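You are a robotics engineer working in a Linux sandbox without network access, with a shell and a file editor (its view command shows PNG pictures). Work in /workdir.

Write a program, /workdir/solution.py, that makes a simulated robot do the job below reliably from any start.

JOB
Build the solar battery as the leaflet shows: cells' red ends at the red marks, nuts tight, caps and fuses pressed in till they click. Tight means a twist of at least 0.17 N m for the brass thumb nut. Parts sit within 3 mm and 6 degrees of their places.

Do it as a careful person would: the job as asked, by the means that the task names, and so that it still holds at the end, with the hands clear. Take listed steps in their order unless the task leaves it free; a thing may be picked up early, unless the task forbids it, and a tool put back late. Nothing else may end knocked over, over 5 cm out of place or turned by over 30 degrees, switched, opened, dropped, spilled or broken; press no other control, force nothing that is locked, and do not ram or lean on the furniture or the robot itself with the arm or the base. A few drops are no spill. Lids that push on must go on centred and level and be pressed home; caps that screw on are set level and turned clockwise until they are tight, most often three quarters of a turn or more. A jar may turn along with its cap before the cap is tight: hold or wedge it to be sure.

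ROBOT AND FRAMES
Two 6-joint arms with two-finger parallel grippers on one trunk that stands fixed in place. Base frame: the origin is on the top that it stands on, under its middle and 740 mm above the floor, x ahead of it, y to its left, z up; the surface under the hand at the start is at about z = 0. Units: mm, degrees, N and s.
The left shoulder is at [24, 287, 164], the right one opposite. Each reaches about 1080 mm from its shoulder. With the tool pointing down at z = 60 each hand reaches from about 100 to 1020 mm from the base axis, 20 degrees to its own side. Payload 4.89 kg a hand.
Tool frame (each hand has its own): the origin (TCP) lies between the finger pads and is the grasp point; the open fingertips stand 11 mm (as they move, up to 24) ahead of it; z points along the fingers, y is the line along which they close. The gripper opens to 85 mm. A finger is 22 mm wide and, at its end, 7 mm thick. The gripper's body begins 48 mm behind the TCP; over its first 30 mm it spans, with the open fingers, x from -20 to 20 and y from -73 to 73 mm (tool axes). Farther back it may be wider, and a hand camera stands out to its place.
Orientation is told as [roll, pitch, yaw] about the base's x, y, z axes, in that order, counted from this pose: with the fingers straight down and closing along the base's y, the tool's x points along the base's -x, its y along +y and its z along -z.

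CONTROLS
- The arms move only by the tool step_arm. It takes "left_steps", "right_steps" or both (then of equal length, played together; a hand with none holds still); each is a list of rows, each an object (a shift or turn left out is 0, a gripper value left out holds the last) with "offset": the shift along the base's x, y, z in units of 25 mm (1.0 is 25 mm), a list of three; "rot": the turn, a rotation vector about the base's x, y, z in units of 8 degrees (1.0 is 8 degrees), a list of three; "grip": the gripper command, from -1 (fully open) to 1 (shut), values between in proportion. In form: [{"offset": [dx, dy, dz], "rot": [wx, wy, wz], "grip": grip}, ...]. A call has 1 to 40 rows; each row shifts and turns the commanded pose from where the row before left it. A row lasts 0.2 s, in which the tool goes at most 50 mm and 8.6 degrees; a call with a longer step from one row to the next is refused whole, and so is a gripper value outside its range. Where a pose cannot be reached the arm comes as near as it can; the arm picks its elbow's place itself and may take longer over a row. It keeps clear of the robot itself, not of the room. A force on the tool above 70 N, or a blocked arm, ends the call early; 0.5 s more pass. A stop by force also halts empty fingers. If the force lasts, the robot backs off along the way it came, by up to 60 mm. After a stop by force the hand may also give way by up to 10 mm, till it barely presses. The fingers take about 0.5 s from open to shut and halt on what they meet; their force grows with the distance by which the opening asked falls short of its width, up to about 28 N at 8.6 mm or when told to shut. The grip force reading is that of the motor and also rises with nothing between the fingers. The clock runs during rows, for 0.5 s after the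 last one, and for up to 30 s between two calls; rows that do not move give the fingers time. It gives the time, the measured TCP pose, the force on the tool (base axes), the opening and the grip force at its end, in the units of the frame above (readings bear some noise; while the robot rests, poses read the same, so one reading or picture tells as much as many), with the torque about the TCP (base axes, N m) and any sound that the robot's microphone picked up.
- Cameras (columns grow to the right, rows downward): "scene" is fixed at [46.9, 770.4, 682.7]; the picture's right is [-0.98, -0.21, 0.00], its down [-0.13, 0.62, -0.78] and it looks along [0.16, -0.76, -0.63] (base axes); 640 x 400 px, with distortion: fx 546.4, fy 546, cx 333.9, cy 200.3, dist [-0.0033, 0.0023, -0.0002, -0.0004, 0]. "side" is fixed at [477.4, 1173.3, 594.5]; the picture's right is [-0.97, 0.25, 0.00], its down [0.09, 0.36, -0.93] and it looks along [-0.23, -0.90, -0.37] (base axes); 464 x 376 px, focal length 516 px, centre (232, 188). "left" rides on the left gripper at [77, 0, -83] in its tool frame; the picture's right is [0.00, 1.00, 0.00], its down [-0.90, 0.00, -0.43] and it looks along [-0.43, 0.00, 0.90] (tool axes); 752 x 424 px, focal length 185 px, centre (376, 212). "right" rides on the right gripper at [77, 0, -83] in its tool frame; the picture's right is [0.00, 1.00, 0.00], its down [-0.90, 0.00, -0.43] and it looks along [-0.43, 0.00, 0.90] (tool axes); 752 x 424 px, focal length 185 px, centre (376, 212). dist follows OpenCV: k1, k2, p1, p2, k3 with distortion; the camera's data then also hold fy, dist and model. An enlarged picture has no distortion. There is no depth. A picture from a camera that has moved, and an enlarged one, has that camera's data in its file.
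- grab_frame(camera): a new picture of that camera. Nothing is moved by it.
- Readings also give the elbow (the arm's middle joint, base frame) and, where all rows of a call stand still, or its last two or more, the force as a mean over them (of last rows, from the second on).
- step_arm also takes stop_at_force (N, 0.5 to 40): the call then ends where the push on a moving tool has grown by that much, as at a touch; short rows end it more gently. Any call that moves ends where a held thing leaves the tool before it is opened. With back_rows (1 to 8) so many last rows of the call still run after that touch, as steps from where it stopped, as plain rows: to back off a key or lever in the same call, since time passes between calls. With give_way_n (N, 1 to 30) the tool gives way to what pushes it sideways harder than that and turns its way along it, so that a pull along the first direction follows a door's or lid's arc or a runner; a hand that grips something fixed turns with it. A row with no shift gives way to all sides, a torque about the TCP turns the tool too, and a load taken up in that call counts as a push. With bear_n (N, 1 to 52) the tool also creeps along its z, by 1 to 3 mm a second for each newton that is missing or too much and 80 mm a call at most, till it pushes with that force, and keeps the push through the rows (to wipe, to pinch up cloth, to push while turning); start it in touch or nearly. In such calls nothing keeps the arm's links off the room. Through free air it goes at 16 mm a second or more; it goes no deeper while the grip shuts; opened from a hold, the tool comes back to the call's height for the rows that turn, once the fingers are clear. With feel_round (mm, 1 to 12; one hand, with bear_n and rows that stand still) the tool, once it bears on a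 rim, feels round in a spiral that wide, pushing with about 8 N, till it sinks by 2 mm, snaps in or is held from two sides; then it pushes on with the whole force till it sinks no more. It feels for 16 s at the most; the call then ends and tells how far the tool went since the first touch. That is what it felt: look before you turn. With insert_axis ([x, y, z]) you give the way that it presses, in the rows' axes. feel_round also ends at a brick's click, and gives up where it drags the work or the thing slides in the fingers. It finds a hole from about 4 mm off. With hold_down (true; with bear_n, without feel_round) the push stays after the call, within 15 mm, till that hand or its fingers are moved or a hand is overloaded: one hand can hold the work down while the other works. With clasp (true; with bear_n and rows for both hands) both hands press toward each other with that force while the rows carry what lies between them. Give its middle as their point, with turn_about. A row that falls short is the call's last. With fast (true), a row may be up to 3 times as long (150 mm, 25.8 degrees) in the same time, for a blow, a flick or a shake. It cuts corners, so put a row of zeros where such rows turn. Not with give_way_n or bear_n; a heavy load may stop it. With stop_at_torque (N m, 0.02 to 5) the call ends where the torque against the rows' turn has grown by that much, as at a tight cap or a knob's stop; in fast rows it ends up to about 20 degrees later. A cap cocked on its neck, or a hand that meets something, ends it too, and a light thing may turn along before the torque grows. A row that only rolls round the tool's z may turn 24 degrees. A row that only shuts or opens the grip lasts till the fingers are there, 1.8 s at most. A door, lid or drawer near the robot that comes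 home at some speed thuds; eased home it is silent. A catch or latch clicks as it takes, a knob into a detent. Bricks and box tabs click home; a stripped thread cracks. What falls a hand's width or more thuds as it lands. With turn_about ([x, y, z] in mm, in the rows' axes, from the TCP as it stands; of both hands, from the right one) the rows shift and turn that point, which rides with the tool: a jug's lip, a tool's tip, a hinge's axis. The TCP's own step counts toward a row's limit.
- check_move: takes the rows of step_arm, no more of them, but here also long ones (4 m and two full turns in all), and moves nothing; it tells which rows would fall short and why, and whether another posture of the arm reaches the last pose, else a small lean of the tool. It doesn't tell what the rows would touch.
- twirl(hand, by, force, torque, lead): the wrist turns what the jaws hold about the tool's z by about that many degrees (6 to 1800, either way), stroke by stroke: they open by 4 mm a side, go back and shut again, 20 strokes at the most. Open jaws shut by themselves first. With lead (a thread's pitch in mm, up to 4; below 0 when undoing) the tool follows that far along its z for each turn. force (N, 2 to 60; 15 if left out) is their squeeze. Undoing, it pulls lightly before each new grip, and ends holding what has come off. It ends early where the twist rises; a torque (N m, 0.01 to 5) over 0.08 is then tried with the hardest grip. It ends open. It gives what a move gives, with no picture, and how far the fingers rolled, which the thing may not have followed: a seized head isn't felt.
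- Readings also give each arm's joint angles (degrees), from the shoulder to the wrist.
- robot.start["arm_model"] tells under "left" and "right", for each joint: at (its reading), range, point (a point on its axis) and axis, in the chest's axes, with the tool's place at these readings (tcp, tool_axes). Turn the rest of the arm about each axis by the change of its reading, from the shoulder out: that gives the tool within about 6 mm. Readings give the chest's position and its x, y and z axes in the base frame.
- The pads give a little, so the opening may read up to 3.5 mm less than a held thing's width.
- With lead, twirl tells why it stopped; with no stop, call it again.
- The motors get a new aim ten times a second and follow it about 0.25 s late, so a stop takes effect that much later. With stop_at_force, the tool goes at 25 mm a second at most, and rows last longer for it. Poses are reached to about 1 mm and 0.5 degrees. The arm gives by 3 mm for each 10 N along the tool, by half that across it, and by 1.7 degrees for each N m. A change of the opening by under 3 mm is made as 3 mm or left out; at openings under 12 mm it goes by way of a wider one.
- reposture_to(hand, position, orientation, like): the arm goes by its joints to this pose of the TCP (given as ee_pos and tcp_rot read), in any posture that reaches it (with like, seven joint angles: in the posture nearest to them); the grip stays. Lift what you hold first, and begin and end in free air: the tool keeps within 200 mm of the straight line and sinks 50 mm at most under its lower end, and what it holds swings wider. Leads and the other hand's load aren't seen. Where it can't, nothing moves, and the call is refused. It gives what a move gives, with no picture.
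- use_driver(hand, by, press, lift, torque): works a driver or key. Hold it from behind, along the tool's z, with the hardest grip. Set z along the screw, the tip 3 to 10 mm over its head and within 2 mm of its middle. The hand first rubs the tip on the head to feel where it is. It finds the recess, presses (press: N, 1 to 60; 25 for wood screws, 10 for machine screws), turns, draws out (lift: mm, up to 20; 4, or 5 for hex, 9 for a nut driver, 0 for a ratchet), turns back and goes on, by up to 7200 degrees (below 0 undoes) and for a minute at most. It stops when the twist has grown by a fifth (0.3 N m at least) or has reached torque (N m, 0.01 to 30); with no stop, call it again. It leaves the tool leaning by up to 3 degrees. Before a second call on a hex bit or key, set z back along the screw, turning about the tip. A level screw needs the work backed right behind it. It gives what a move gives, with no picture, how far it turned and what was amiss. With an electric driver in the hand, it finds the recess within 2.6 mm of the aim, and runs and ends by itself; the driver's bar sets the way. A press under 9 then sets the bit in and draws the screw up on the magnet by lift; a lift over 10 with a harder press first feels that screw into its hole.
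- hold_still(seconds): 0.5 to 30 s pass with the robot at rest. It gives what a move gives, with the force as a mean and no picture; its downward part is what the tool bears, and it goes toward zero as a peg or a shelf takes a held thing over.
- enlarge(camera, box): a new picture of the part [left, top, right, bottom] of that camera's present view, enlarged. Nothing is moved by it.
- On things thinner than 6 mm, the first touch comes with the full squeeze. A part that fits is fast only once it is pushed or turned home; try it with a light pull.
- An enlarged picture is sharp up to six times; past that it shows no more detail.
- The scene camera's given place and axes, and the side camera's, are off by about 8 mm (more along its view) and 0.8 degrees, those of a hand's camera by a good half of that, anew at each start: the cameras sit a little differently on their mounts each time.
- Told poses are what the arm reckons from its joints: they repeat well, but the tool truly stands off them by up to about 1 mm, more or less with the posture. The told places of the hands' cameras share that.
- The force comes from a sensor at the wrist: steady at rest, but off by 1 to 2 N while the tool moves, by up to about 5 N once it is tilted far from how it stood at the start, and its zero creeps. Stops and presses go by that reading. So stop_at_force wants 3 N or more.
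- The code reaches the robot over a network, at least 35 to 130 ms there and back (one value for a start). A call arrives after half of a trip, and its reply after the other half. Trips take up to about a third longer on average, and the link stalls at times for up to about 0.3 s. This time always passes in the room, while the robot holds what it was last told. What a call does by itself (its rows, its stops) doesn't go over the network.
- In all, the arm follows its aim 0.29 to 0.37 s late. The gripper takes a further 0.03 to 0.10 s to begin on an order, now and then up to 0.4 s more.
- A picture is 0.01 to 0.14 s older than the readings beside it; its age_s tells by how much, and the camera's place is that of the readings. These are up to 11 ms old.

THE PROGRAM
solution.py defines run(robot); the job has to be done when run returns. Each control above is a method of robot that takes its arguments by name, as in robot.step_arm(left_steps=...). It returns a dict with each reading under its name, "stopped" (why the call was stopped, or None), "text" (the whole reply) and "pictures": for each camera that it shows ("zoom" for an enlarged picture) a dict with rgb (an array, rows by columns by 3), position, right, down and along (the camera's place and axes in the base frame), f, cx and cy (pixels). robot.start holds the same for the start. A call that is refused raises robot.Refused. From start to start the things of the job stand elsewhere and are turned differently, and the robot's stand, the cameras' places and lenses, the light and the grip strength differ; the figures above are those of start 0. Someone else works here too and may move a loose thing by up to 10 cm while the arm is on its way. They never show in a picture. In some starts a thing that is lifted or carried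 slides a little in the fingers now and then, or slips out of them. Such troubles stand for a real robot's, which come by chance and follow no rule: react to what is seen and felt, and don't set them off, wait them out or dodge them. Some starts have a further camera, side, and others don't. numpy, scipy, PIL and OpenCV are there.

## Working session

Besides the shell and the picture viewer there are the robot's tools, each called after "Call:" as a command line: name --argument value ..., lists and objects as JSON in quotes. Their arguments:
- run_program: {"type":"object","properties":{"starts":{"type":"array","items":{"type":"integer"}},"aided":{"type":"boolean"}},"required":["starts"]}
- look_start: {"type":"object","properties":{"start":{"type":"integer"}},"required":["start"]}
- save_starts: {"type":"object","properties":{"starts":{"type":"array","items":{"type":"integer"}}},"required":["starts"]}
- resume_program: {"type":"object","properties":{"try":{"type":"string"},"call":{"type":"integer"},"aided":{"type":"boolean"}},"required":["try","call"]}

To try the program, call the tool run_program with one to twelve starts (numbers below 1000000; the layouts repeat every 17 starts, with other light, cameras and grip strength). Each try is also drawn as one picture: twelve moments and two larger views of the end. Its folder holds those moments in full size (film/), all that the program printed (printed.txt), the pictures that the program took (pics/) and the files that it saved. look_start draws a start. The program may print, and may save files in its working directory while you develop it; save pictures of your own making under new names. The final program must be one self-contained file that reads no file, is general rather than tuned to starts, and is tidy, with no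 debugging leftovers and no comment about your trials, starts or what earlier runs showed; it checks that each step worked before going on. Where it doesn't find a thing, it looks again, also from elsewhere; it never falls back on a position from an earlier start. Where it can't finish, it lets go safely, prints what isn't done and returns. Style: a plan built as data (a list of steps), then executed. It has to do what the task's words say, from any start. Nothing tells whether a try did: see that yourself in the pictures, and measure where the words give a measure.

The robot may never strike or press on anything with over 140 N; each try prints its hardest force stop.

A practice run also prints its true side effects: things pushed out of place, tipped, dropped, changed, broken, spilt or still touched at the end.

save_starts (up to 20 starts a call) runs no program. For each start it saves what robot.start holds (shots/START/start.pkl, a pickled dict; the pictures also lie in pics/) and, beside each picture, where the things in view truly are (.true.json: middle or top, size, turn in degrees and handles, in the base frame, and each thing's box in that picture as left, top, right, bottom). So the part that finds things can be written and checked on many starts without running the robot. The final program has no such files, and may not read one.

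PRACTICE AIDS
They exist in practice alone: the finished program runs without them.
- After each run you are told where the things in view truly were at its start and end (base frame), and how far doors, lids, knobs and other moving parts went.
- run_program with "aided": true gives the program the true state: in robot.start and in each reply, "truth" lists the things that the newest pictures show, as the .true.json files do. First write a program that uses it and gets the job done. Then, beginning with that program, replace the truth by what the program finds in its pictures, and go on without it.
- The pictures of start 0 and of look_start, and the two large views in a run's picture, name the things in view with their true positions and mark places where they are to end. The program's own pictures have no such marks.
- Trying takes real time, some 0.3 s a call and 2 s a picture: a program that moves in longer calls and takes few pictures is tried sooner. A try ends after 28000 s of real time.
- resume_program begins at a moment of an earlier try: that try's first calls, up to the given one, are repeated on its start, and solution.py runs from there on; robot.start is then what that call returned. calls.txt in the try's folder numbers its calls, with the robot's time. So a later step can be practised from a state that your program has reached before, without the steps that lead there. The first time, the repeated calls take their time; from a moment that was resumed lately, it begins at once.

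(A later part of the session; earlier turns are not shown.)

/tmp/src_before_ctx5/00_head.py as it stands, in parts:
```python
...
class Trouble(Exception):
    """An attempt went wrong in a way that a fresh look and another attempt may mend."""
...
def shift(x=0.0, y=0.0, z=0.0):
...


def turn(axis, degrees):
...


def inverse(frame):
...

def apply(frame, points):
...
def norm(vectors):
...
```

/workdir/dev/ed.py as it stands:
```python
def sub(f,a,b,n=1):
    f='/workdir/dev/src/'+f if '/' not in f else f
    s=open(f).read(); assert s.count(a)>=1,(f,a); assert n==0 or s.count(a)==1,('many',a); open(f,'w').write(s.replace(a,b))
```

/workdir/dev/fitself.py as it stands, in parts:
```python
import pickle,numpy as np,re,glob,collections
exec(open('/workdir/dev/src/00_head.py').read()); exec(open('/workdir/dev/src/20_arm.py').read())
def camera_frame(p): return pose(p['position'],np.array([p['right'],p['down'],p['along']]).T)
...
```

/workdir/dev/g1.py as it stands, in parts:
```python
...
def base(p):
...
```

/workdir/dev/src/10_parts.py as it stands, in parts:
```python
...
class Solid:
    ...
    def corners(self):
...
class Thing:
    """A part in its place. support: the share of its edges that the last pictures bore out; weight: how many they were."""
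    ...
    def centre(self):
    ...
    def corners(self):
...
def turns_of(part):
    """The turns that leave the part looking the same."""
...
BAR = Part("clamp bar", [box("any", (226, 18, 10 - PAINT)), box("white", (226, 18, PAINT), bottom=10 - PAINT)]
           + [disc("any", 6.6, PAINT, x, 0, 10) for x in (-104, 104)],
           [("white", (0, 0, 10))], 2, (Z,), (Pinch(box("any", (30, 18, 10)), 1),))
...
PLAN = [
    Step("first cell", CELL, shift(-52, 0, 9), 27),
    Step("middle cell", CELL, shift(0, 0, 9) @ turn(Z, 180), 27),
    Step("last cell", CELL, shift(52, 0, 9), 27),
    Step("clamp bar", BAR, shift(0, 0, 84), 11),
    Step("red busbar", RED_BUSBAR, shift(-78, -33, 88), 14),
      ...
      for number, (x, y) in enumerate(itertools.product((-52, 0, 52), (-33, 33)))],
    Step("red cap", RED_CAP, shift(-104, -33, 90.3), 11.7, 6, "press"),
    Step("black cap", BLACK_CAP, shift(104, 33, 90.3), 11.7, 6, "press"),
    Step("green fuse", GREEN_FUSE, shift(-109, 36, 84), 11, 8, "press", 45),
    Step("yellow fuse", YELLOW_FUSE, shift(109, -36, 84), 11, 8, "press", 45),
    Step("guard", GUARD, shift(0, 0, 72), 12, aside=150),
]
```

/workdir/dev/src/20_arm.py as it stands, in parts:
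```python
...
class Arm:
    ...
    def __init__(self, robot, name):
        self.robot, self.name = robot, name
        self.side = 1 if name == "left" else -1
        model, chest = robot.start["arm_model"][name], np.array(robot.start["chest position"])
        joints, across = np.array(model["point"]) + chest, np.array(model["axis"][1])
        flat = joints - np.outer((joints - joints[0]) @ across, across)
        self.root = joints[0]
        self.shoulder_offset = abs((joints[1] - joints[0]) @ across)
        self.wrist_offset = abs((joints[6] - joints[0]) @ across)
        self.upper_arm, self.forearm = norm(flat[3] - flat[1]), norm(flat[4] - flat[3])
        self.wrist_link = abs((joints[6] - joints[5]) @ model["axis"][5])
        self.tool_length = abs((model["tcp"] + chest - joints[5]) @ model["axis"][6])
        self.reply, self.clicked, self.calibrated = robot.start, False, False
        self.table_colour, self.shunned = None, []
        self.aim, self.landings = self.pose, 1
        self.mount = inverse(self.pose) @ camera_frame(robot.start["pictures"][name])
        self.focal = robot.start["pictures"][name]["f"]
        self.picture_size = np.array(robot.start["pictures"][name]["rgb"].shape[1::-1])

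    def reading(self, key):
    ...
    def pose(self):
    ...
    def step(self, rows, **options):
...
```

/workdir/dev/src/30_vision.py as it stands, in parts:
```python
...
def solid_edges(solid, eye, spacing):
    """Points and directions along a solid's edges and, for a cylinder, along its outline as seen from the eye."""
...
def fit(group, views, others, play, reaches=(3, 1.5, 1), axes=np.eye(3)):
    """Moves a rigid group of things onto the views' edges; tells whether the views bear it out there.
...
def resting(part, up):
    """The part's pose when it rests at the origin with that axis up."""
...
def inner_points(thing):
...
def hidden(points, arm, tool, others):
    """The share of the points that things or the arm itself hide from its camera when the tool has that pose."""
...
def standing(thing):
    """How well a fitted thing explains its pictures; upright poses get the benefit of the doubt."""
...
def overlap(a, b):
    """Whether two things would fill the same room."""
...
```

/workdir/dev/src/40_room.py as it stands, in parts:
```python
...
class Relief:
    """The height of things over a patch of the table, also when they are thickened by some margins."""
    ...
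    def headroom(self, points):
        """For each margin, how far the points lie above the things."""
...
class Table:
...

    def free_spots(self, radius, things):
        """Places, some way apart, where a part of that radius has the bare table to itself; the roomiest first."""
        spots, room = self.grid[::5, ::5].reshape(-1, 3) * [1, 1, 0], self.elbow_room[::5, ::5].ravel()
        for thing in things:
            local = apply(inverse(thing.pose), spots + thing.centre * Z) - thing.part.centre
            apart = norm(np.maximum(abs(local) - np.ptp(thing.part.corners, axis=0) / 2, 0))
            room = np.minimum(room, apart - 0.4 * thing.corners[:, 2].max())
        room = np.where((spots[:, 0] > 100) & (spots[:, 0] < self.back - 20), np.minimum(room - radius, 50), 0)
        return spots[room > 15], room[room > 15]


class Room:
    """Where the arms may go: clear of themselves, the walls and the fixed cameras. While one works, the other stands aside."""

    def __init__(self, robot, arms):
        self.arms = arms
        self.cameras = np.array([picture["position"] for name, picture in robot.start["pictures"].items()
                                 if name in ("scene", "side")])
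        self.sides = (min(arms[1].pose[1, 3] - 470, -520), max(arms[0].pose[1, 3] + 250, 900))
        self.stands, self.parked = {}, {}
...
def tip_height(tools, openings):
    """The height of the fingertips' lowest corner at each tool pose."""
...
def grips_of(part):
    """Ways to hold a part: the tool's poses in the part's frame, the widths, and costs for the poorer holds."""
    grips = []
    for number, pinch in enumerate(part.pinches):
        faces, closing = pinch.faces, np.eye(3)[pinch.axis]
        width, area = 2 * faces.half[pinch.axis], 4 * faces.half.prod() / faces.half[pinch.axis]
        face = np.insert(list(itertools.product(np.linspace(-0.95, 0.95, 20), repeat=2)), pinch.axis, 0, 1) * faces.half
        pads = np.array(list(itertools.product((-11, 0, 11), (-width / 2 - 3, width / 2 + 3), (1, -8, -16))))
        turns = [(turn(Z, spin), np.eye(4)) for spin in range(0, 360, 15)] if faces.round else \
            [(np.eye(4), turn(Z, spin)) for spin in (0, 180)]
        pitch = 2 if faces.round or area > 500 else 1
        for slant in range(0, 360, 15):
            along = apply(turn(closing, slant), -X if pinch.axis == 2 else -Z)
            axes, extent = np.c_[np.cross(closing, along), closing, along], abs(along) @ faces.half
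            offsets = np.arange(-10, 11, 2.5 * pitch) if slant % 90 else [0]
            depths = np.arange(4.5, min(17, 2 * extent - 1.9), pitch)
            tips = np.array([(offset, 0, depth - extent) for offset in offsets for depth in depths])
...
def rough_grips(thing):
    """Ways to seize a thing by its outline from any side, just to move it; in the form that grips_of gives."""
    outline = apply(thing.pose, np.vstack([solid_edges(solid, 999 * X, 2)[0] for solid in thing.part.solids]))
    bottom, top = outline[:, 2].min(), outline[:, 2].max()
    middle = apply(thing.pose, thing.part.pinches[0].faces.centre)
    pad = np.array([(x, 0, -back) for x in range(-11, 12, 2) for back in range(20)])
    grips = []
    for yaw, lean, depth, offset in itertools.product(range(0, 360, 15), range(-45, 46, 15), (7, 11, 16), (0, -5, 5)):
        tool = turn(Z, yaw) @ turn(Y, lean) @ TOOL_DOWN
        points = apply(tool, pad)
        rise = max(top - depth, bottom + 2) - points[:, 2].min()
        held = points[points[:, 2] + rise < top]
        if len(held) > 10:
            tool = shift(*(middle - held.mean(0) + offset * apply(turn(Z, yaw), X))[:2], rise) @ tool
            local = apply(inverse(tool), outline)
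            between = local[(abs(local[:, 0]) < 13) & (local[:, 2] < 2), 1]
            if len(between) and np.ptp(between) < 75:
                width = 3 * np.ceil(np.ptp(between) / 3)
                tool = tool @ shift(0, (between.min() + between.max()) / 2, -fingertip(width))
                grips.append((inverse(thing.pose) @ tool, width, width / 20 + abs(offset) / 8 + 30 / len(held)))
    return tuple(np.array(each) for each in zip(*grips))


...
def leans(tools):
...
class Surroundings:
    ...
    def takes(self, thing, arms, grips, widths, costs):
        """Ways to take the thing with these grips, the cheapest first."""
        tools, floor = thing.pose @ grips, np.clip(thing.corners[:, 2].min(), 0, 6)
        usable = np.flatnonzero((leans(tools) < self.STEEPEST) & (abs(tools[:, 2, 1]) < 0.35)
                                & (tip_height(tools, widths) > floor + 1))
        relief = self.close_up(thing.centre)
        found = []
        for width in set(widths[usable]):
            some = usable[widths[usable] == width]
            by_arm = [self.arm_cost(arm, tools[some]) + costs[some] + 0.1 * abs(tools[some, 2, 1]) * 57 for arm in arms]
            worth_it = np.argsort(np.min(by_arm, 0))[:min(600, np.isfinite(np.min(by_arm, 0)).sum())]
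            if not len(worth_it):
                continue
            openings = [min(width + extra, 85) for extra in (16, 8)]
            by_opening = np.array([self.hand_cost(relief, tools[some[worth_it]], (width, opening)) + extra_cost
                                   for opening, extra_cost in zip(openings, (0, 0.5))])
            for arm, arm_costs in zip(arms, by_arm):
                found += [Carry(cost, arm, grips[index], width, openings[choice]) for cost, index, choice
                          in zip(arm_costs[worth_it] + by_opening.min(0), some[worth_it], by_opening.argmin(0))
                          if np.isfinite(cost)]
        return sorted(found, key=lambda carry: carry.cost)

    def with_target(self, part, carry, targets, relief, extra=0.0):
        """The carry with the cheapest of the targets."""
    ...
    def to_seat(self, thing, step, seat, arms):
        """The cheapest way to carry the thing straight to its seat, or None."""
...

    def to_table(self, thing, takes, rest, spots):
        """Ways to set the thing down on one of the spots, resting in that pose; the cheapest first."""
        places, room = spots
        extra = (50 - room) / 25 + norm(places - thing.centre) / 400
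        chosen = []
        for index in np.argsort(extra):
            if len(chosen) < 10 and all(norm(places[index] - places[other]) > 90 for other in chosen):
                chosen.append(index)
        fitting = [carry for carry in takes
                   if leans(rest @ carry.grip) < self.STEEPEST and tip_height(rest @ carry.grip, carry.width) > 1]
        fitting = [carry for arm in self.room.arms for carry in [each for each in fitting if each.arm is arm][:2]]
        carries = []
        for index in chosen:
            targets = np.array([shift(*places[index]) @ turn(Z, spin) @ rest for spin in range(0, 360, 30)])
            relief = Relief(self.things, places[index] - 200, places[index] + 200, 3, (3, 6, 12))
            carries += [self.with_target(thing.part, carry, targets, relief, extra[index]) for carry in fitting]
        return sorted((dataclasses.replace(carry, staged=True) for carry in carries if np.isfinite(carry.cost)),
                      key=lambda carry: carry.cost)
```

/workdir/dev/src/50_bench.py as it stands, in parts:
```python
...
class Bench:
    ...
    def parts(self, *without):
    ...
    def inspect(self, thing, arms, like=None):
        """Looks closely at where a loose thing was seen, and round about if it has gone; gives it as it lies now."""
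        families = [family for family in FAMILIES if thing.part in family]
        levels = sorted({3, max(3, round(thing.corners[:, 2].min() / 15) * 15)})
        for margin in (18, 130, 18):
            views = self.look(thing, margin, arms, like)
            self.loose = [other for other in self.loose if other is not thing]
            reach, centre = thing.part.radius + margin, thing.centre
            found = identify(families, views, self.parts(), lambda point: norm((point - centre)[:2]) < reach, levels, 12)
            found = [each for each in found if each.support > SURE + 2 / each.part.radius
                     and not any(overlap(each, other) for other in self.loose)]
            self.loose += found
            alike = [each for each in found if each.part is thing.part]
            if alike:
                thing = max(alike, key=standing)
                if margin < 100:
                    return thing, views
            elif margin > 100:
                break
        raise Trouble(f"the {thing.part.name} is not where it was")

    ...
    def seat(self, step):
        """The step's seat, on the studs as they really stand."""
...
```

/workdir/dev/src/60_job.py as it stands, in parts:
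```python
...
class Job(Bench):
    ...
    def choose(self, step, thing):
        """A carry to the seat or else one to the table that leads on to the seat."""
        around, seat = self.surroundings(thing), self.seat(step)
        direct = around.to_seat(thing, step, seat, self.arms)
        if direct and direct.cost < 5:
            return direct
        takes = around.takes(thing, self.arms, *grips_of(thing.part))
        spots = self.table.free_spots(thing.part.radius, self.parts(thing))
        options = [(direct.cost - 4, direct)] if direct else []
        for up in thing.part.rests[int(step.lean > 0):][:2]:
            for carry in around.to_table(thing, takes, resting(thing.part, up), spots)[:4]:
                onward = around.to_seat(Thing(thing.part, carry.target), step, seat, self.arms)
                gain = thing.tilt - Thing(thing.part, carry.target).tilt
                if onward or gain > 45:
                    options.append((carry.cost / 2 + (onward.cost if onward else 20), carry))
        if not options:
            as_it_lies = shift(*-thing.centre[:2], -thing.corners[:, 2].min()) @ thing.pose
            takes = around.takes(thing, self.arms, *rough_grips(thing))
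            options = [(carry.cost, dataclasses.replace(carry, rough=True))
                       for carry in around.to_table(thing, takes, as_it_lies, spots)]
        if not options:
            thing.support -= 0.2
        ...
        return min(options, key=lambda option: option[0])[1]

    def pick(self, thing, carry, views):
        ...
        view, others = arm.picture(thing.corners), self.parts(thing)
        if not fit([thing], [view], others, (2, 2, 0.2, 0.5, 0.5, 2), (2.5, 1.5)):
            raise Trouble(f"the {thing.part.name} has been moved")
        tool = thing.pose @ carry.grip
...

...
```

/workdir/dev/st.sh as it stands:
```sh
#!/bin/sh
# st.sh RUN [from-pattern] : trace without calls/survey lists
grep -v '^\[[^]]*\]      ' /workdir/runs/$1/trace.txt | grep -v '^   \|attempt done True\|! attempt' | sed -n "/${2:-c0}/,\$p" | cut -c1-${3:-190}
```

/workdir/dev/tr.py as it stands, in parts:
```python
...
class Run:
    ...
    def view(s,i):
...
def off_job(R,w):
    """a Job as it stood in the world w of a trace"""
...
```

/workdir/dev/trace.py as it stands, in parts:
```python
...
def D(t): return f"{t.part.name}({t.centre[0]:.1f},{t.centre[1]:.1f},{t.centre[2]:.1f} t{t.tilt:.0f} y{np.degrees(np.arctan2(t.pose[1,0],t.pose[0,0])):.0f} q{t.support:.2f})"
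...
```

```bash
cd /workdir/dev; python3 ins.py 020_start4 020_start5 020_start12 020_start13 | cut -c1-260; ./st.sh 020_start5 '== green' 170 | head -36
```

```text
020_start4
  green fuse: |ih(0.1,-0.1,0.2) 8.2* B3.5 22.4* B18.3snap chk[0.1,-0.2,-0.7,0.,-0.,0.6] 0.65
  yellow fuse: |ih(0.1,-0.1,-0.) 7.9* B4.5 16.9* B11.7snap chk[-0.3,0.3,-0.3,-0.,-0.,-0.2] 0.74
  red cap: |ih(-0.1,0.,0.1) 2.4* B1.3snap chk[-0.2,0.3,0.9,-0.,0.,0.] 0.83
  black cap: |ih(0.2,0.2,-0.1) 1.7* B1.4 18.4* B16.8snap chk[-0.1,0.1,0.7,0.,-0.,-0.] 0.86
  guard: |ih(-0.2,-0.2,0.) -0.9 chk[0.2,-0.7,-1.4,-0.,0.,0.] 0.79
020_start5
  green fuse: |ih(0.1,0.1,-0.2) 6.5* B0.0snap chk[0.3,-0.3,-0.5,-0.,0.,-0.4] 0.62
  yellow fuse: |ih(0.3,0.,-0.4) 8.4* B2.1snap chk[-0.3,0.9,0.2,0.,-0.,0.2] 0.84
  red cap: |ih(-0.2,0.1,0.) 2.3* B2.1 17.3* B15.8snap chk[0.3,-0.,0.7,0.,0.,0.] 0.78
  black cap: |ih(-0.1,0.1,0.) 1.5* 16.8* B15.2snap chk[-0.1,0.2,1.1,-0.,-0.,0.] 0.75
  guard: |ih(-0.7,-0.,-0.2) 5.5* B5.1 |ih(-0.2,7.,-0.1) 8.7* -0.8 chk[1.1,-0.1,-1.5,-0.,0.,-0.1] 0.78
020_start12
  green fuse: |ih(-0.4,-0.,0.) 7.8* B3.7 16.7* B12.9snap chk[-0.,0.3,-0.3,-0.,-0.,-0.9] 0.62
  yellow fuse: |ih(0.,-0.1,0.3) 9.1* B4.4 22.7* B18.9snap chk[0.6,0.3,-0.2,-0.,0.,0.1] 0.79
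  red cap: |ih(-0.1,0.1,0.) 2.4* B2.3 18.5* B17.2snap chk[0.2,-0.,0.8,-0.,-0.,0.] 0.86
  black cap: |ih(-0.,0.1,-0.1) 2.2* B2.0 16.6* B14.7snap chk[0.1,0.1,0.9,-0.,0.,0.] 0.80
  guard: |ih(-1.2,-0.1,-0.2) 9.4* |ih(-0.7,-0.1,-0.5) -0.3 chk[0.1,-0.6,-0.1,0.,0.,-0.] 0.78
020_start13
  green fuse: |ih(0.3,0.,0.2) 9.1* B4.1 23.8* B18.8snap chk[0.2,-0.2,-0.6,0.,0.,-0.3] 0.68
  yellow fuse: |ih(0.2,-0.1,0.) 7.6* B3.3 16.5* B12.2snap chk[0.4,-0.1,0.2,0.,0.,-0.3] 0.86
  red cap: |ih(-0.1,0.3,-0.1) 2.5* B2.1 15.3* B13.8snap chk[-0.,-0.1,0.6,0.,0.,0.] 0.83
  black cap: |ih(0.,0.3,-0.) 11.4* |ih(-0.2,0.2,-0.1) 2.7* B1.3snap chk[-0.,0.,1.,-0.,0.,0.] 0.77
  guard: |ih(-0.1,0.,0.1) -0.9 chk[-0.9,0.5,-1.3,0.,0.,0.1] 0.78
[c0 v0] == green fuse
[c60 v18] calibrate right True [1.8,-2.,-6.9,0.5,0.1,0.3] base(398.7,55.8,50.6 t0 y-91 q0.00)
[c80 v24] calibrate left True [-6.8,-3.7,10.4,0.2,-0.8,0.2] base(399.9,54.8,50.8 t0 y-91 q0.00)
[c80 v24] survey cpu40 base(399.9,54.8,50.8 t0 y-91 q0.00) back 532.00 3 
[c88 v26]   inspect green fuse(436.8,-118.5,8.6 t109 y-176 q0.70) -> green fuse(436.4,-118.7,9.3 t108 y-176 q0.77) cpu1.7
[c88 v26]   choose left cost 4.17 staged  lean 3.28 15.00 open 44.00 to [222.8,-44.8,4.5] cpu0.8
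[c94 v27]   ! pick the green fuse has been moved
[c94 v27] == green fuse
[c103 v29]   inspect green fuse(436.4,-118.7,9.3 t108 y-176 q0.00) -> green fuse(436.1,-118.7,8.7 t109 y-176 q0.78) cpu1.6
[c103 v29]   choose left cost 4.30 staged  lean 4.00 15.00 open 44.00 to [222.8,-44.8,4.5] cpu0.7
[c109 v30]   ! pick the green fuse has been moved
[c109 v30] == green fuse
[c118 v32]   inspect green fuse(436.1,-118.7,8.7 t109 y-176 q0.00) -> green fuse(436.0,-108.1,4.6 t90 y4 q0.57) cpu1.7
[c118 v32]   choose right cost 4.31 staged  lean 15.00 15.00 open 44.00 to [217.2,-44.8,4.5] cpu0.7
[c124 v33]   picked green fuse(435.6,-108.8,4.9 t89 y4 q0.63) w 28.90
[c131 v33] attempt done False cpu3
[c131 v33] == green fuse
[c138 v35]   inspect green fuse(220.8,-39.2,3.4 t90 y150 q0.63) -> green fuse(190.8,-57.8,5.5 t90 y-72 q0.80) cpu1.6
[c138 v35]   choose right cost 6.61   lean 45.02 45.07 open 44.00 to [437.,163.5,84.1] cpu0.8
[c144 v36]   picked green fuse(190.9,-58.5,5.8 t90 y-72 q0.78) w 28.90
[c148 v37]   line_up base [-1.2,0.8,-0.5,0.1,-0.,0.1] 0.78 inhand [0.1,-0.2,0.1,0.,-0.2,-0.1] 0.57 tool [413.,164.4,110.]
[c159 v39]   check [0.3,-0.3,-0.5,-0.,0.,-0.4] 0.62 base [-0.2,0.3,-0.1,-0.1,0.,-0.1] 0.87
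[c159 v39] == yellow fuse
[c165 v41]   inspect yellow fuse(503.2,-112.4,11.6 t90 y161 q0.67) -> yellow fuse(503.1,-113.8,10.0 t101 y161 q0.73) cpu4.0
[c165 v41]   choose right cost 6.36 staged  lean 19.29 30.00 open 36.00 to [202.8,64.8,4.5] cpu0.8
[c171 v42]   picked yellow fuse(503.3,-113.6,9.9 t101 y160 q0.78) w 28.90
[c177 v42] attempt done False cpu5
[c177 v42] == yellow fuse
[c184 v44]   inspect yellow fuse(200.3,61.1,8.0 t90 y-30 q0.78) -> yellow fuse(200.7,61.0,4.5 t90 y-29 q0.73) cpu1.7
[c184 v44]   choose right cost 6.23   lean 45.00 44.94 open 44.00 to [361.3,-52.8,83.5] cpu0.8
[c190 v45]   picked yellow fuse(199.5,59.3,5.0 t88 y-29 q0.90) w 28.90
[c194 v46]   line_up base [-0.,0.3,0.1,0.2,0.,-0.3] 0.90 inhand [0.3,-0.,0.,0.,-0.4,-0.] 0.73 tool [382.4,-52.9,109.1]
[c205 v48]   check [-0.3,0.9,0.2,0.,-0.,0.2] 0.84 base [0.1,-0.2,0.6,-0.,-0.1,0.5] 0.88
[c205 v48] == red cap
[c213 v50]   inspect red cap(343.9,-159.1,14.1 t0 y32 q0.85) -> red cap(344.4,-160.5,15.5 t0 y2 q0.91) cpu0.6
[c213 v50]   choose left cost 0.01   lean 0.01 0.19 open 36.00 to [366.4,160.,90.8] cpu0.1
```

View /workdir/runs/020_start5/film.png

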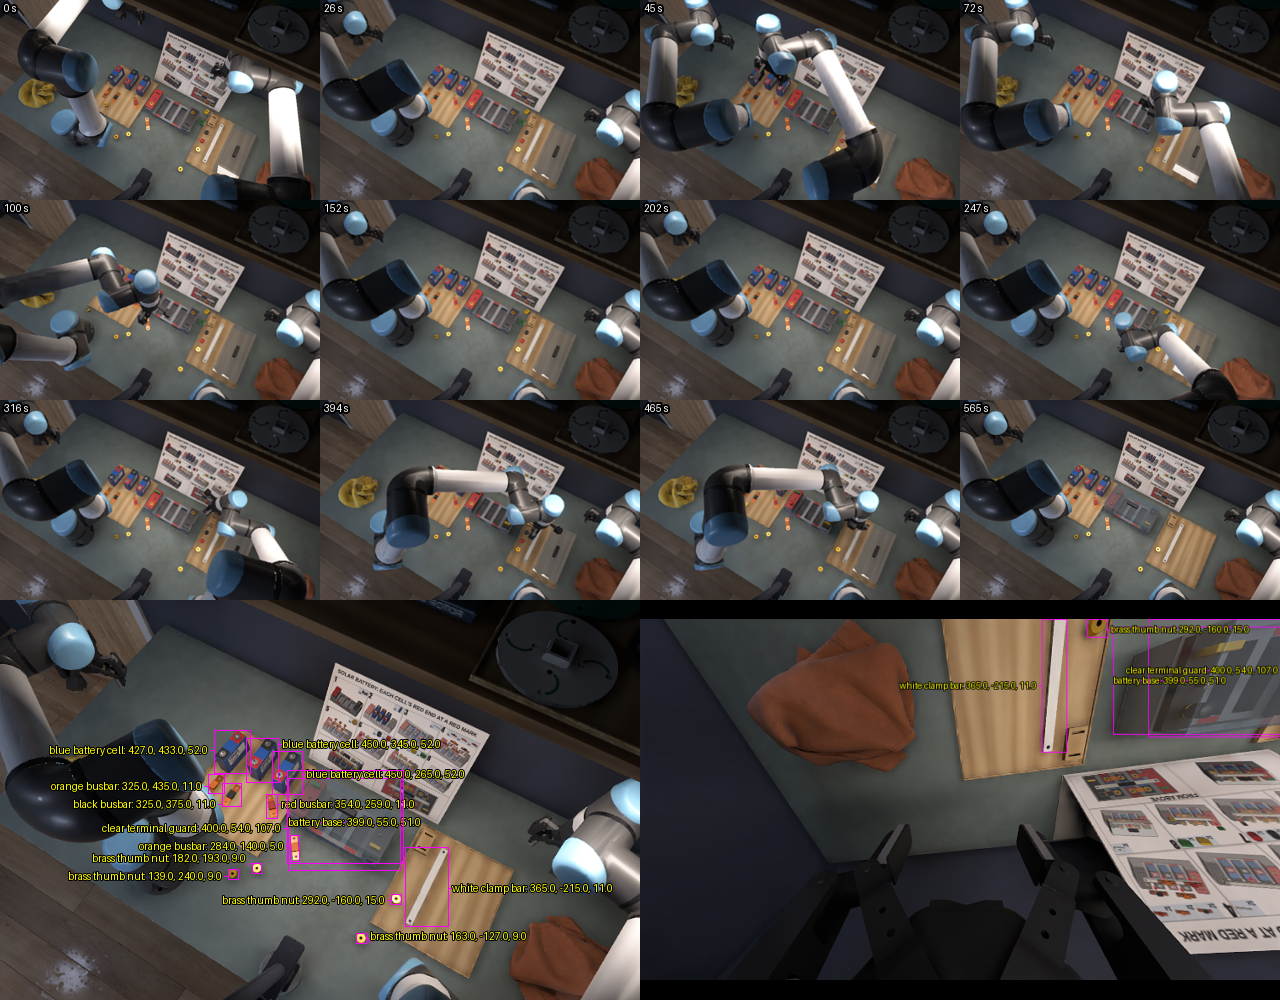

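```bash
cd /workdir/dev; python3 tr.py 020_start5 25,26,30,31,33,34 3 0.7; sed -n '/c118 v32/,/c131 v33/p' ../runs/020_start5/trace.txt | cut -c1-170
```

```text
[c118 v32]   inspect green fuse(436.1,-118.7,8.7 t109 y-176 q0.00) -> green fuse(436.0,-108.1,4.6 t90 y4 q0.57) cpu1.7
[c118 v32]   choose right cost 4.31 staged  lean 15.00 15.00 open 44.00 to [217.2,-44.8,4.5] cpu0.7
[c120 v32]      r step_ 24  [436.4,-108.9,149.] [-0.1,15.2,-85.8] F [0.8,-0.5,0.4] w 44.50
[c121 v32]      r step_ 21 {'stop_at_force': 8} [436.6,-109.3,48.1] [-0.1,15.2,-85.7] F [-0.4,-0.5,-0.5] w 44.50
[c123 v33]      r step_ 5 {'stop_at_force': 6} [435.5,-109.9,27.4] [0.1,14.8,-85.7] F [0.3,0.3,0.6] w 44.50
[c124 v33]      r step_ 1  [435.5,-109.9,27.6] [0.3,14.4,-85.6] F [0.2,0.,0.6] w 28.90
[c124 v33]   picked green fuse(435.6,-108.8,4.9 t89 y4 q0.63) w 28.90
[c125 v33]      r step_ 7  [435.4,-109.6,150.] [0.3,14.3,-85.6] F [-0.3,0.,-0.1] w 28.90
[c127 v33]      r step_ 24  [221.1,-38.6,150.9] [-0.3,14.9,60.1] F [-0.4,0.2,-1.] w 28.90
[c128 v33]      r step_ 23 {'stop_at_force': 8} [221.2,-38.3,100.9] [-0.3,14.9,60.] F [-0.2,0.6,-0.8] w 0.00 heard: thud stopped in row 11 (right hand): the held thing le
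[c129 v33]      r step_ 40 {'stop_at_force': 4} [221.1,-38.6,41.] [0.,15.3,60.] F [-0.1,0.6,-0.6] w 0.00
[c130 v33]      r step_ 12 {'stop_at_force': 4} [221.5,-38.,26.] [0.,15.3,60.] F [-0.1,0.1,-0.1] w 0.00 stopped in row 12 (right hand): FORCE; the commanded pose now lies
[c131 v33]      r step_ 1  [221.5,-38.,25.9] [0.,15.3,60.] F [0.3,-0.2,-1.] w 32.60
```

View /workdir/view/m.png

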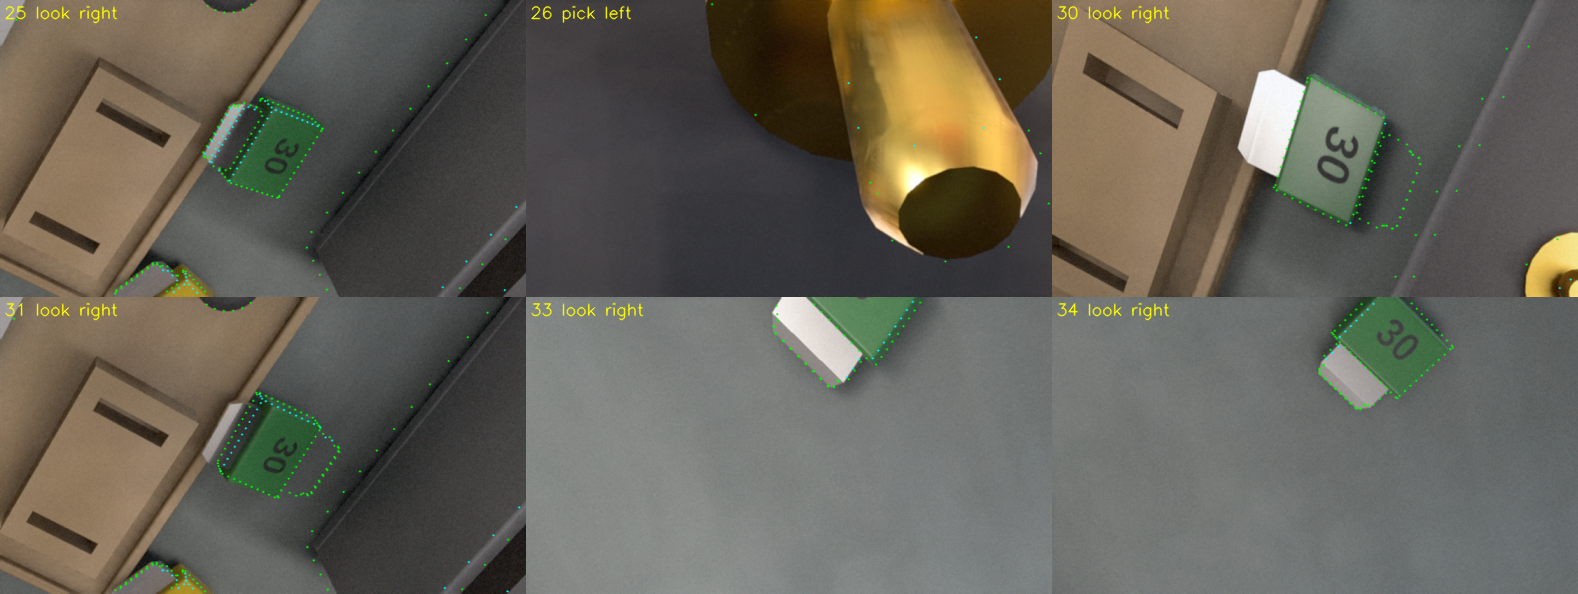

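```bash
cd /workdir/dev; python3 - <<'EOF'
from ed import sub
sub('60_job.py','''        if not fit([thing], [view], others, (2, 2, 0.2, 0.5, 0.5, 2), (2.5, 1.5)):
''','''        in_view = hidden(inner_points(thing), arm, arm.pose, others + [view.hand]) < 0.4
        if in_view and not fit([thing], [view], others, (2, 2, 0.2, 0.5, 0.5, 2), (2.5, 1.5)):
''')
sub('50_bench.py','''            found = [each for each in found if each.support''','''            unmoved = Thing(thing.part, thing.pose)
            fit([unmoved], views, self.parts(), (3, 3, 3, 4, 4, 4), (4, 2.5, 1.5, 1))
            if all(standing(unmoved) > standing(each) for each in found if overlap(each, unmoved)):
                found = [each for each in found if not overlap(each, unmoved)] + [unmoved]
            found = [each for each in found if each.support''')
sub('20_arm.py','''                self.aim, self.landings = self.pose, 1
                return False
''','''                self.aim, self.landings = self.pose, 1
                if "left the tool" in self.reply["text"]:
                    raise Trouble("what was held has slipped out")
                return False
''')
sub('10_parts.py','shift(-104, -33, 90.3), 11.7, 6','shift(-104, -33, 91.2), 10.8, 5')
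sub('10_parts.py','shift(104, 33, 90.3), 11.7, 6','shift(104, 33, 91.2), 10.8, 5')
sub('10_parts.py','11, 8, "press"','12, 8, "press"',0)
sub('10_parts.py','shift(0, 0, 72), 12, aside=150','shift(0, 0, 71.2), 13, 3, aside=150')
EOF
grep -h "left the tool" ../runs/020_start5/trace.txt ../runs/017_start5/trace.txt | cut -c80-330 | head -3
cat > t27.py <<'EOF'
"""planner coverage on random placements"""
from tr import *
seed=int(sys.argv[1]); rng=np.random.default_rng(seed)
R=Run(sys.argv[2]); w=R.E[-1][1]; j=off_job(R,w); j.loose=[]
fails=0; cnt=[]
for n in range(int(sys.argv[3])):
    k=rng.choice([0,3,4,5,8,9,11,13,14,15,16,17,16,17]); step=PLAN[k]; part=step.part
    j.mounted={s:Thing(s.part,j.base.pose@s.seat) for s in PLAN[:k]}
    up=Z if part is BAR else part.rests[rng.choice([0,0,1,1,len(part.rests)-1])] if 'fuse' not in part.name else Y
    while 1:
        p=np.array([rng.uniform(80,520),j.base.centre[1]+rng.uniform(-480,480),0])
        if rng.random()<.5: p=apply(j.base.pose,(rng.uniform(-190,190),rng.uniform(-120,120),0))*[1,1,0]
        t=Thing(part,shift(*p)@turn(Z,rng.uniform(0,360))@resting(part,up),.8)
        pts=apply(t.pose,np.vstack([solid_edges(s,999*X,3)[0] for s in part.solids]))
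        h=Relief([j.base]+j.table.fixtures,p-200,p+200,1,(2,)).levels[0]; rel=Relief([j.base]+j.table.fixtures,p-200,p+200,1,(2,))
        H=pts[:,2]-rel.headroom(pts)[0]
        if H.max()<6.5 and np.ptp(H)<1 and pts[:,0].max()<530 and p[0]>75 and min(norm(pts[:,:2]-a.root[:2]).min() for a in j.arms)>95 and norm(pts[:,:2]-[-20,0]).min()>70: t.pose=shift(z=H.max())@t.pose; break
    j.loose=[t]; log=D(t); t0=time.time()
    for m in range(6):
        try: r=j.choose(step,t)
        except Trouble as e: log+=' FAIL'; m=9; break
        log+=f" {r.arm.name[0]}{'R' if r.rough else 'S' if r.staged else 'D'}{r.cost:.1f}"
        if not r.staged: break
        t.pose=r.target
    cnt.append(m+1)
    if m>=3: print(step.label,log,'base-rel',apply(inverse(j.base.pose),p).round()[:2],f'{time.time()-t0:.0f}s',flush=True)
print(np.bincount(cnt))
EOF
(timeout 500 python3 t27.py 1 017_start4 130 > o1.txt 2>&1 & timeout 500 python3 t27.py 2 016_start1 130 > o2.txt 2>&1; wait); cat o1.txt o2.txt | sed 's/ q0.80 w0//'
```

```text
60.] F [-0.2,0.6,-0.8] w 0.00 heard: thud stopped in row 11 (right hand): the held thing left the tool; the commanded pose is now the measured one
0.00 stopped in row 4 (left hand): the held thing left the tool; the commanded pose is now the 
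] w 0.00 heard: thud stopped in row 6 (left hand): the held thing left the tool; the commanded pose is now the 
Traceback (most recent call last):
  File "/workdir/dev/t27.py", line 20, in <module>
    try: r=j.choose(step,t)
           ~~~~~~~~^^^^^^^^
  File "/workdir/dev/src/60_job.py", line 58, in choose
    takes = around.takes(thing, self.arms, *rough_grips(thing))
TypeError: Surroundings.takes() missing 3 required positional arguments: 'grips', 'widths', and 'costs'
nut 2 thumb nut(345.5,486.2,9.1 t180 y38) lR2.2 lR1.2 lR1.2 lR1.2 lR1.2 lR1.2 base-rel [ 74. -94.] 8s
first orange busbar orange busbar(202.7,359.2,5.0 t0 y139) FAIL base-rel [151.  80.] 1s
black cap black cap(511.3,393.8,8.8 t180 y65) lR4.8 lR1.3 lR1.3 lR1.3 lR1.3 lR1.3 base-rel [-115.  -79.] 10s
yellow fuse yellow fuse(129.6,-90.9,4.5 t90 y36) lR2.0 lR2.0 lR2.0 lR2.0 lR2.0 lR2.0 base-rel [ 31. 520.] 9s
yellow fuse yellow fuse(210.5,-100.6,4.5 t90 y40) lR2.0 lR1.8 lR1.8 lR1.8 lR1.8 lR1.8 base-rel [-46. 496.] 10s
Traceback (most recent call last):
  File "/workdir/dev/t27.py", line 20, in <module>
    try: r=j.choose(step,t)
           ~~~~~~~~^^^^^^^^
  File "/workdir/dev/src/60_job.py", line 58, in choose
    takes = around.takes(thing, self.arms, *rough_grips(thing))
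TypeError: Surroundings.takes() missing 3 required positional arguments: 'grips', 'widths', and 'costs'
```

```bash
cd /workdir/dev; python3 - <<'EOF'
from ed import sub
s=open('src/40_room.py').read()
a=s.index('    def to_table(')
s=s[:a]+'''    def to_table(self, thing, ways, rest, spots):
        """Ways to take the thing with one of these grips and set it down in that pose on one of the spots, cheapest first."""
        rests = rest @ turns_of(thing.part)

        def rest_for(grips):
            return rests[np.argmin(grips[..., :3, 2] @ rests[:, 2, :3].T, -1)]

        grips, widths, costs = ways
        tools = rest_for(grips) @ grips
        suit = (leans(tools) < self.STEEPEST) & (abs(tools[:, 2, 1]) < 0.35) & (tip_height(tools, widths) > 1)
        takes = self.takes(thing, self.room.arms, grips[suit], widths[suit], costs[suit])
        takes = [carry for arm in self.room.arms for carry in [each for each in takes if each.arm is arm][:2]]
        carries = []
        for place, extra in spots if takes else ():
            relief = Relief(self.things, place - 200, place + 200, 3, (3, 6, 12))
            places = np.array([shift(*place) @ turn(Z, spin) for spin in range(0, 360, 30)])
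            carries.append(min((self.with_target(thing.part, carry, places @ rest_for(carry.grip), relief, extra)
                                for carry in takes), key=lambda carry: carry.cost))
        return sorted((dataclasses.replace(carry, staged=True) for carry in carries if np.isfinite(carry.cost)),
                      key=lambda carry: carry.cost)

'''
a=s.index('    def free_spots('); b=s.index('class Room')
s=s[:a]+'''    def free_spots(self, thing, others, goal):
        """Places, some way apart, where the thing would have the bare table to itself, each with a cost."""
        spots, room = self.grid[::5, ::5].reshape(-1, 3) * [1, 1, 0], self.elbow_room[::5, ::5].ravel()
        for other in others:
            local = apply(inverse(other.pose), spots + other.centre * Z) - other.part.centre
            apart = norm(np.maximum(abs(local) - np.ptp(other.part.corners, axis=0) / 2, 0))
            room = np.minimum(room, apart - 0.4 * other.corners[:, 2].max())
        room, away = room - thing.part.radius, norm(spots - thing.centre)
        usable = (spots[:, 0] > 100) & (spots[:, 0] < self.back - 20) & (room > 15) & (away > 50)
        costs = np.maximum(50 - room, 0) / 25 + away / 800 + norm(spots - goal) / 250
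        chosen = []
        for index in np.flatnonzero(usable)[np.argsort(costs[usable])]:
            if len(chosen) < 10 and all(norm(spots[index] - place) > 90 for place, _ in chosen):
                chosen.append((spots[index], costs[index]))
        return chosen


'''+s[b:]
open('src/40_room.py','w').write(s)
sub('40_room.py','''repeat=2)), pinch.axis, 0, 1) * faces.half
''','''repeat=2)), pinch.axis, 0, 1) * faces.half
        face[:, 1] *= 0.2 if faces.round else 1
''')
sub('40_room.py','''            if len(between) and np.ptp(between) < 75:
                width = 3 * np.ceil(np.ptp(between) / 3)
''','''            if len(between):
                width = min(3 * np.ceil(np.ptp(between) / 3), 99)
''')
sub('40_room.py','''(abs(tools[:, 2, 1]) < 0.35)
                                & (tip_height(tools, widths) > floor + 1))''','''(abs(tools[:, 2, 1]) < 0.35)
                                & (tip_height(tools, widths) > floor + 1) & (widths < 80))''')
s=open('src/60_job.py').read()
a=s.index('        takes = around.takes(thing, self.arms, *grips_of'); b=s.index('        if not options:\n            thing.support')
s=s[:a]+'''        options = [(direct.cost - 4, direct)] if direct else []
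        spots = self.table.free_spots(thing, self.parts(thing), seat[:3, 3])
        as_it_lies = shift(*-thing.centre[:2], -thing.corners[:, 2].min()) @ thing.pose
        for rest in [resting(thing.part, up) for up in thing.part.rests[int(step.lean > 0):][:2]] + [as_it_lies]:
            rough = rest is as_it_lies
            if rough and options:
                break
            for carry in around.to_table(thing, rough_grips(thing) if rough else grips_of(thing.part), rest, spots)[:5]:
                placed = Thing(thing.part, carry.target)
                onward = around.to_seat(placed, step, seat, self.arms)
                if onward or rough or placed.tilt < thing.tilt - 45:
                    options.append((carry.cost / 2 + (onward.cost if onward else 20), dataclasses.replace(carry, rough=rough)))
'''+s[b:]
open('src/60_job.py','w').write(s)
EOF
python3 t25.py; (timeout 500 python3 t27.py 1 017_start4 130 > o1.txt 2>&1 & timeout 500 python3 t27.py 2 016_start1 130 > o2.txt 2>&1; wait); cat o1.txt o2.txt | sed 's/ q0.80 w0//'
```

```text
green fuse green fuse(447.1,-205.4,5.3 t90 y-128 q0.53 w0) right 4.77 staged rough 15.0 15.0 42.0 58.0 [ 239. -145.    5.] 1.6s
green fuse green fuse(240.0,-140.0,4.5 t90 y172 q0.53 w0) right 6.24   45.0 45.0 28.0 44.0 [ 386. -146.   85.] 0.8s
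nut 6 thumb nut(188.4,457.6,10.5 t90 y-104 q0.52 w0) left 7.15 staged rough 45.0 43.0 27.0 43.0 [222.  51.  12.] 1.5s
nut 6 thumb nut(220.0,60.0,11.6 t90 y-164 q0.52 w0) left 2.2 staged rough 0.0 0.0 21.0 37.0 [226.   6.  11.] 2.1s
nut 6 thumb nut(220.0,0.0,11.2 t90 y-44 q0.52 w0) right 4.66 staged  45.0 45.0 23.2 39.2 [220. -60.   0.] 1.5s
nut 6 thumb nut(220.0,-60.0,9.1 t0 y-30 q0.52 w0) left 0.03   0.0 1.0 23.2 39.2 [432.   3.  91.] 0.1s
first cell cell(145.1,267.9,17.0 t90 y-77) FAIL base-rel [292. 298.] 0s
first orange busbar orange busbar(90.8,127.6,5.0 t180 y-62) lR2.3 lR2.2 lR2.2 lR2.2 lR2.2 lR2.2 base-rel [149. 345.] 10s
red busbar red busbar(370.6,-283.2,15.5 t90 y76) rR2.0 rR1.9 rR1.9 rR1.9 rR1.9 rR1.9 base-rel [-247.   44.] 16s
first cell cell(477.2,-204.2,50.0 t90 y-85) rR3.2 lR2.9 lS6.0 rD0.4 base-rel [-162.  -58.] 5s
red busbar red busbar(420.9,240.6,15.5 t90 y-145) lR2.3 rR2.0 lR2.0 rR2.0 lR2.0 rR2.0 base-rel [279.  21.] 16s
nut 1 thumb nut(355.1,147.0,15.1 t180 y111) rR2.3 lR2.1 rR2.1 lR2.1 rR2.1 lR2.1 base-rel [182.  82.] 9s
first orange busbar orange busbar(375.5,292.3,15.5 t90 y8) lR2.1 rR1.8 rR1.7 rR1.8 rR1.7 rR1.8 base-rel [328.  69.] 15s
nut 2 thumb nut(446.6,-469.3,9.1 t180 y-67) rR2.3 rR1.9 rR1.9 rR1.9 rR1.9 rR1.9 base-rel [-429.  -41.] 9s
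first cell cell(140.7,-111.7,17.0 t90 y157) rR8.1 rR8.1 rR8.1 rR8.1 rR8.1 rR8.1 base-rel [-87. 283.] 4s
first orange busbar orange busbar(478.6,308.2,15.5 t90 y-23) lR2.2 rR1.8 rR1.7 rR1.8 rR1.7 rR1.8 base-rel [350. -33.] 16s
first orange busbar orange busbar(306.3,-92.5,9.5 t90 y-16) rR1.6 rR1.6 rR1.6 rR1.6 rR1.6 rR1.6 base-rel [-60. 118.] 14s
red busbar red busbar(161.5,274.7,9.5 t90 y120) lR4.1 lR1.9 lR1.8 lR1.9 lR1.8 lR1.9 base-rel [300. 282.] 13s
nut 4 thumb nut(325.0,-52.7,9.1 t180 y26) rR1.8 lR1.9 rR1.8 lR1.9 rR1.8 lR1.9 base-rel [-19. 102.] 8s
first cell cell(337.5,-204.4,50.0 t90 y-93) rR3.1 lR2.9 rS6.0 lD0.5 base-rel [-170.   81.] 4s
first cell cell(326.6,253.1,23.0 t90 y-140) lR5.4 rR5.0 rR5.1 rR5.0 rR5.1 rR5.0 base-rel [287. 116.] 5s
first orange busbar orange busbar(180.9,197.5,9.5 t90 y83) lR2.0 rR1.8 rR1.7 rR1.8 rR1.7 rR1.8 base-rel [223. 259.] 13s
nut 6 thumb nut(319.5,-160.3,9.1 t180 y47) lR2.0 lR1.8 rR1.9 lR1.8 rR1.9 lR1.8 base-rel [-127.  102.] 8s
first orange busbar orange busbar(158.9,-483.4,9.5 t90 y30) rR8.7 lR1.6 lR1.6 lR1.6 lR1.6 lR1.6 base-rel [-458.  245.] 12s
first orange busbar orange busbar(331.5,-162.4,9.5 t90 y153) lR2.2 lR1.6 lR1.6 lR1.6 lR1.6 lR1.6 base-rel [-128.   90.] 13s
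red busbar red busbar(238.3,-52.5,5.0 t180 y52) rR2.6 rR2.6 rR2.6 rR2.6 rR2.6 rR2.6 base-rel [-23. 188.] 8s
red busbar red busbar(507.0,-417.1,9.5 t90 y74) rR2.3 rR1.9 rR1.9 rR1.9 rR1.9 rR1.9 base-rel [-373.  -99.] 13s
red busbar red busbar(308.3,-133.8,9.5 t90 y115) rR2.6 rR2.0 lR2.0 rR2.0 lR2.0 rR2.0 base-rel [-101.  114.] 13s
red busbar red busbar(273.7,-44.9,9.5 t90 y149) lR1.9 rR1.9 lR1.9 rR1.9 lR1.9 rR1.9 base-rel [-14. 153.] 14s
first cell cell(98.6,92.4,17.0 t90 y65) lR5.2 lR5.0 lR5.1 lR5.0 lR5.1 lR5.0 base-rel [114. 336.] 6s
red busbar red busbar(482.6,-511.5,9.5 t90 y170) rR2.3 rR1.9 rR1.9 rR1.9 rR1.9 rR1.9 base-rel [-469.  -80.] 13s
first orange busbar orange busbar(305.8,-447.6,5.0 t180 y-127) rR4.1 rR2.3 rR2.3 rR2.3 rR2.3 rR2.3 base-rel [-414.  100.] 8s
nut 6 thumb nut(151.3,278.6,9.1 t180 y85) lR4.9 rR1.9 lR1.8 rR1.9 lR1.8 rR1.9 base-rel [303. 293.] 7s
nut 2 thumb nut(505.6,-61.1,9.0 t180 y124) lR3.2 lR1.9 lR1.9 lR1.9 lR1.9 lR1.9 base-rel [-18. -79.] 8s
[ 0 49 42 11  2  0 25  0  0  0  1]
nut 2 thumb nut(345.5,486.2,9.1 t180 y38) lR2.7 lR2.5 lR2.0 lR2.4 lR2.0 lR2.4 base-rel [ 74. -94.] 9s
red cap red cap(272.8,746.5,16.0 t90 y-61) lR2.8 lR2.6 lR2.2 lR2.6 lR2.2 lR2.6 base-rel [ 248. -301.] 14s
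first orange busbar orange busbar(202.7,359.2,5.0 t0 y139) FAIL base-rel [151.  80.] 1s
black cap black cap(511.3,393.8,8.8 t180 y65) lR5.1 rS6.0 lR3.4 lR2.5 lR1.9 lR2.5 base-rel [-115.  -79.] 10s
yellow fuse yellow fuse(129.6,-90.9,4.5 t90 y36) lR3.8 lR3.9 lR3.9 lR3.9 lR3.9 lR3.9 base-rel [ 31. 520.] 13s
nut 4 thumb nut(179.7,551.4,11.6 t90 y15) lR3.6 lR2.6 lR2.1 lR2.5 lR2.1 lR2.5 base-rel [252. -85.] 10s
yellow fuse yellow fuse(210.5,-100.6,4.5 t90 y40) lR3.7 lR3.7 lR3.8 lR3.7 lR3.8 lR3.7 base-rel [-46. 496.] 11s
first cell cell(429.3,-59.4,17.0 t90 y-139) rR7.4 lR7.9 lR7.4 lR7.9 lR7.4 lR7.9 base-rel [-228.  368.] 3s
nut 2 thumb nut(81.4,760.5,9.0 t180 y74) lR2.7 lR2.5 lR2.0 lR2.4 lR2.0 lR2.4 base-rel [ 428. -235.] 8s
nut 4 thumb nut(243.5,340.0,11.6 t90 y126) FAIL base-rel [106.  81.] 1s
nut 4 thumb nut(473.4,241.8,9.1 t180 y-113) lR2.8 lR2.4 lR2.0 lR2.4 lR2.0 lR2.4 base-rel [-144.   75.] 8s
black cap black cap(294.3,804.8,10.0 t90 y47) lR3.4 lS6.6 lR3.2 lR2.6 lR2.0 lR2.6 base-rel [ 252. -363.] 34s
nut 2 thumb nut(287.7,706.4,15.1 t180 y-122) lR2.6 lR2.5 lR2.0 lR2.4 lR2.0 lR2.4 base-rel [ 217. -271.] 8s
black cap black cap(370.0,104.3,14.8 t180 y132) rS6.1 lR2.6 lS6.0 lR2.6 lR2.0 lR2.6 base-rel [-107.  243.] 30s
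nut 4 thumb nut(450.5,230.4,9.1 t180 y73) lR2.1 lR2.4 lR2.0 lR2.4 lR2.0 lR2.4 base-rel [-128.   95.] 8s
black cap black cap(165.9,-97.1,8.8 t0 y85) lR2.8 lR2.8 lR2.0 lR2.6 lR2.0 lR2.6 base-rel [ -4. 511.] 44s
red cap red cap(453.1,222.0,8.8 t180 y-127) rS6.9 lR4.9 lR2.6 lR2.2 lR2.6 lR2.2 base-rel [-134.  102.] 10s
nut 4 thumb nut(441.5,484.7,11.6 t90 y-24) lR2.5 lR2.5 lR2.1 lR2.5 lR2.1 lR2.5 base-rel [ -14. -133.] 11s
nut 6 thumb nut(502.6,235.8,9.1 t180 y-118) lR2.2 lR2.5 lR1.9 lR2.5 lR1.9 lR2.5 base-rel [-173.   69.] 8s
first cell cell(164.0,837.8,17.0 t90 y62) lR7.4 lR7.4 lR7.5 lR7.4 lR7.5 lR7.4 base-rel [ 384. -339.] 4s
yellow fuse yellow fuse(366.1,119.0,10.5 t90 y-165) rR3.8 lR3.7 lR3.8 lR3.7 lR3.8 lR3.7 base-rel [-97. 231.] 12s
black cap black cap(134.4,276.3,10.0 t90 y31) lS6.0 lR3.2 lR2.6 lR2.0 lR2.6 lR2.0 base-rel [179. 184.] 40s
red busbar red busbar(315.6,843.2,9.5 t90 y76) lR3.0 lR2.9 lR2.9 lR2.9 lR2.9 lR2.9 base-rel [ 249. -407.] 12s
first orange busbar orange busbar(302.7,273.7,9.5 t90 y106) lR2.5 lR2.6 lR2.7 lR2.6 lR2.7 lR2.6 base-rel [ 25. 117.] 12s
first orange busbar orange busbar(476.6,223.5,9.5 t90 y39) lR3.4 lR2.7 lR2.9 lR2.7 lR2.9 lR2.7 base-rel [-154.   91.] 13s
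red busbar red busbar(264.2,628.7,15.5 t90 y83) lR3.4 lR3.1 lR3.2 lR3.1 lR3.2 lR3.1 base-rel [ 207. -190.] 11s
nut 1 thumb nut(321.9,562.5,15.1 t180 y-110) lR2.6 lR2.7 lR2.2 lR2.7 lR2.2 lR2.7 base-rel [ 127. -154.] 7s
black cap black cap(338.5,286.5,8.8 t0 y48) lR3.3 lR2.6 lR2.0 lR2.6 lR2.0 lR2.6 base-rel [-3. 90.] 43s
black cap black cap(406.8,205.7,8.8 t180 y-156) rS6.2 lR4.5 lR2.8 lR2.6 lR1.9 lR2.5 base-rel [-98. 136.] 9s
red busbar red busbar(215.0,403.6,9.5 t90 y69) FAIL base-rel [158.  35.] 1s
first orange busbar orange busbar(365.4,257.1,9.5 t90 y150) lR4.1 lR2.6 lR2.7 lR2.6 lR2.7 lR2.6 base-rel [-39. 106.] 12s
red cap red cap(219.8,426.6,8.8 t0 y50) FAIL base-rel [163.  12.] 1s
green fuse green fuse(167.6,360.6,4.5 t90 y130) FAIL base-rel [184.  94.] 1s
```

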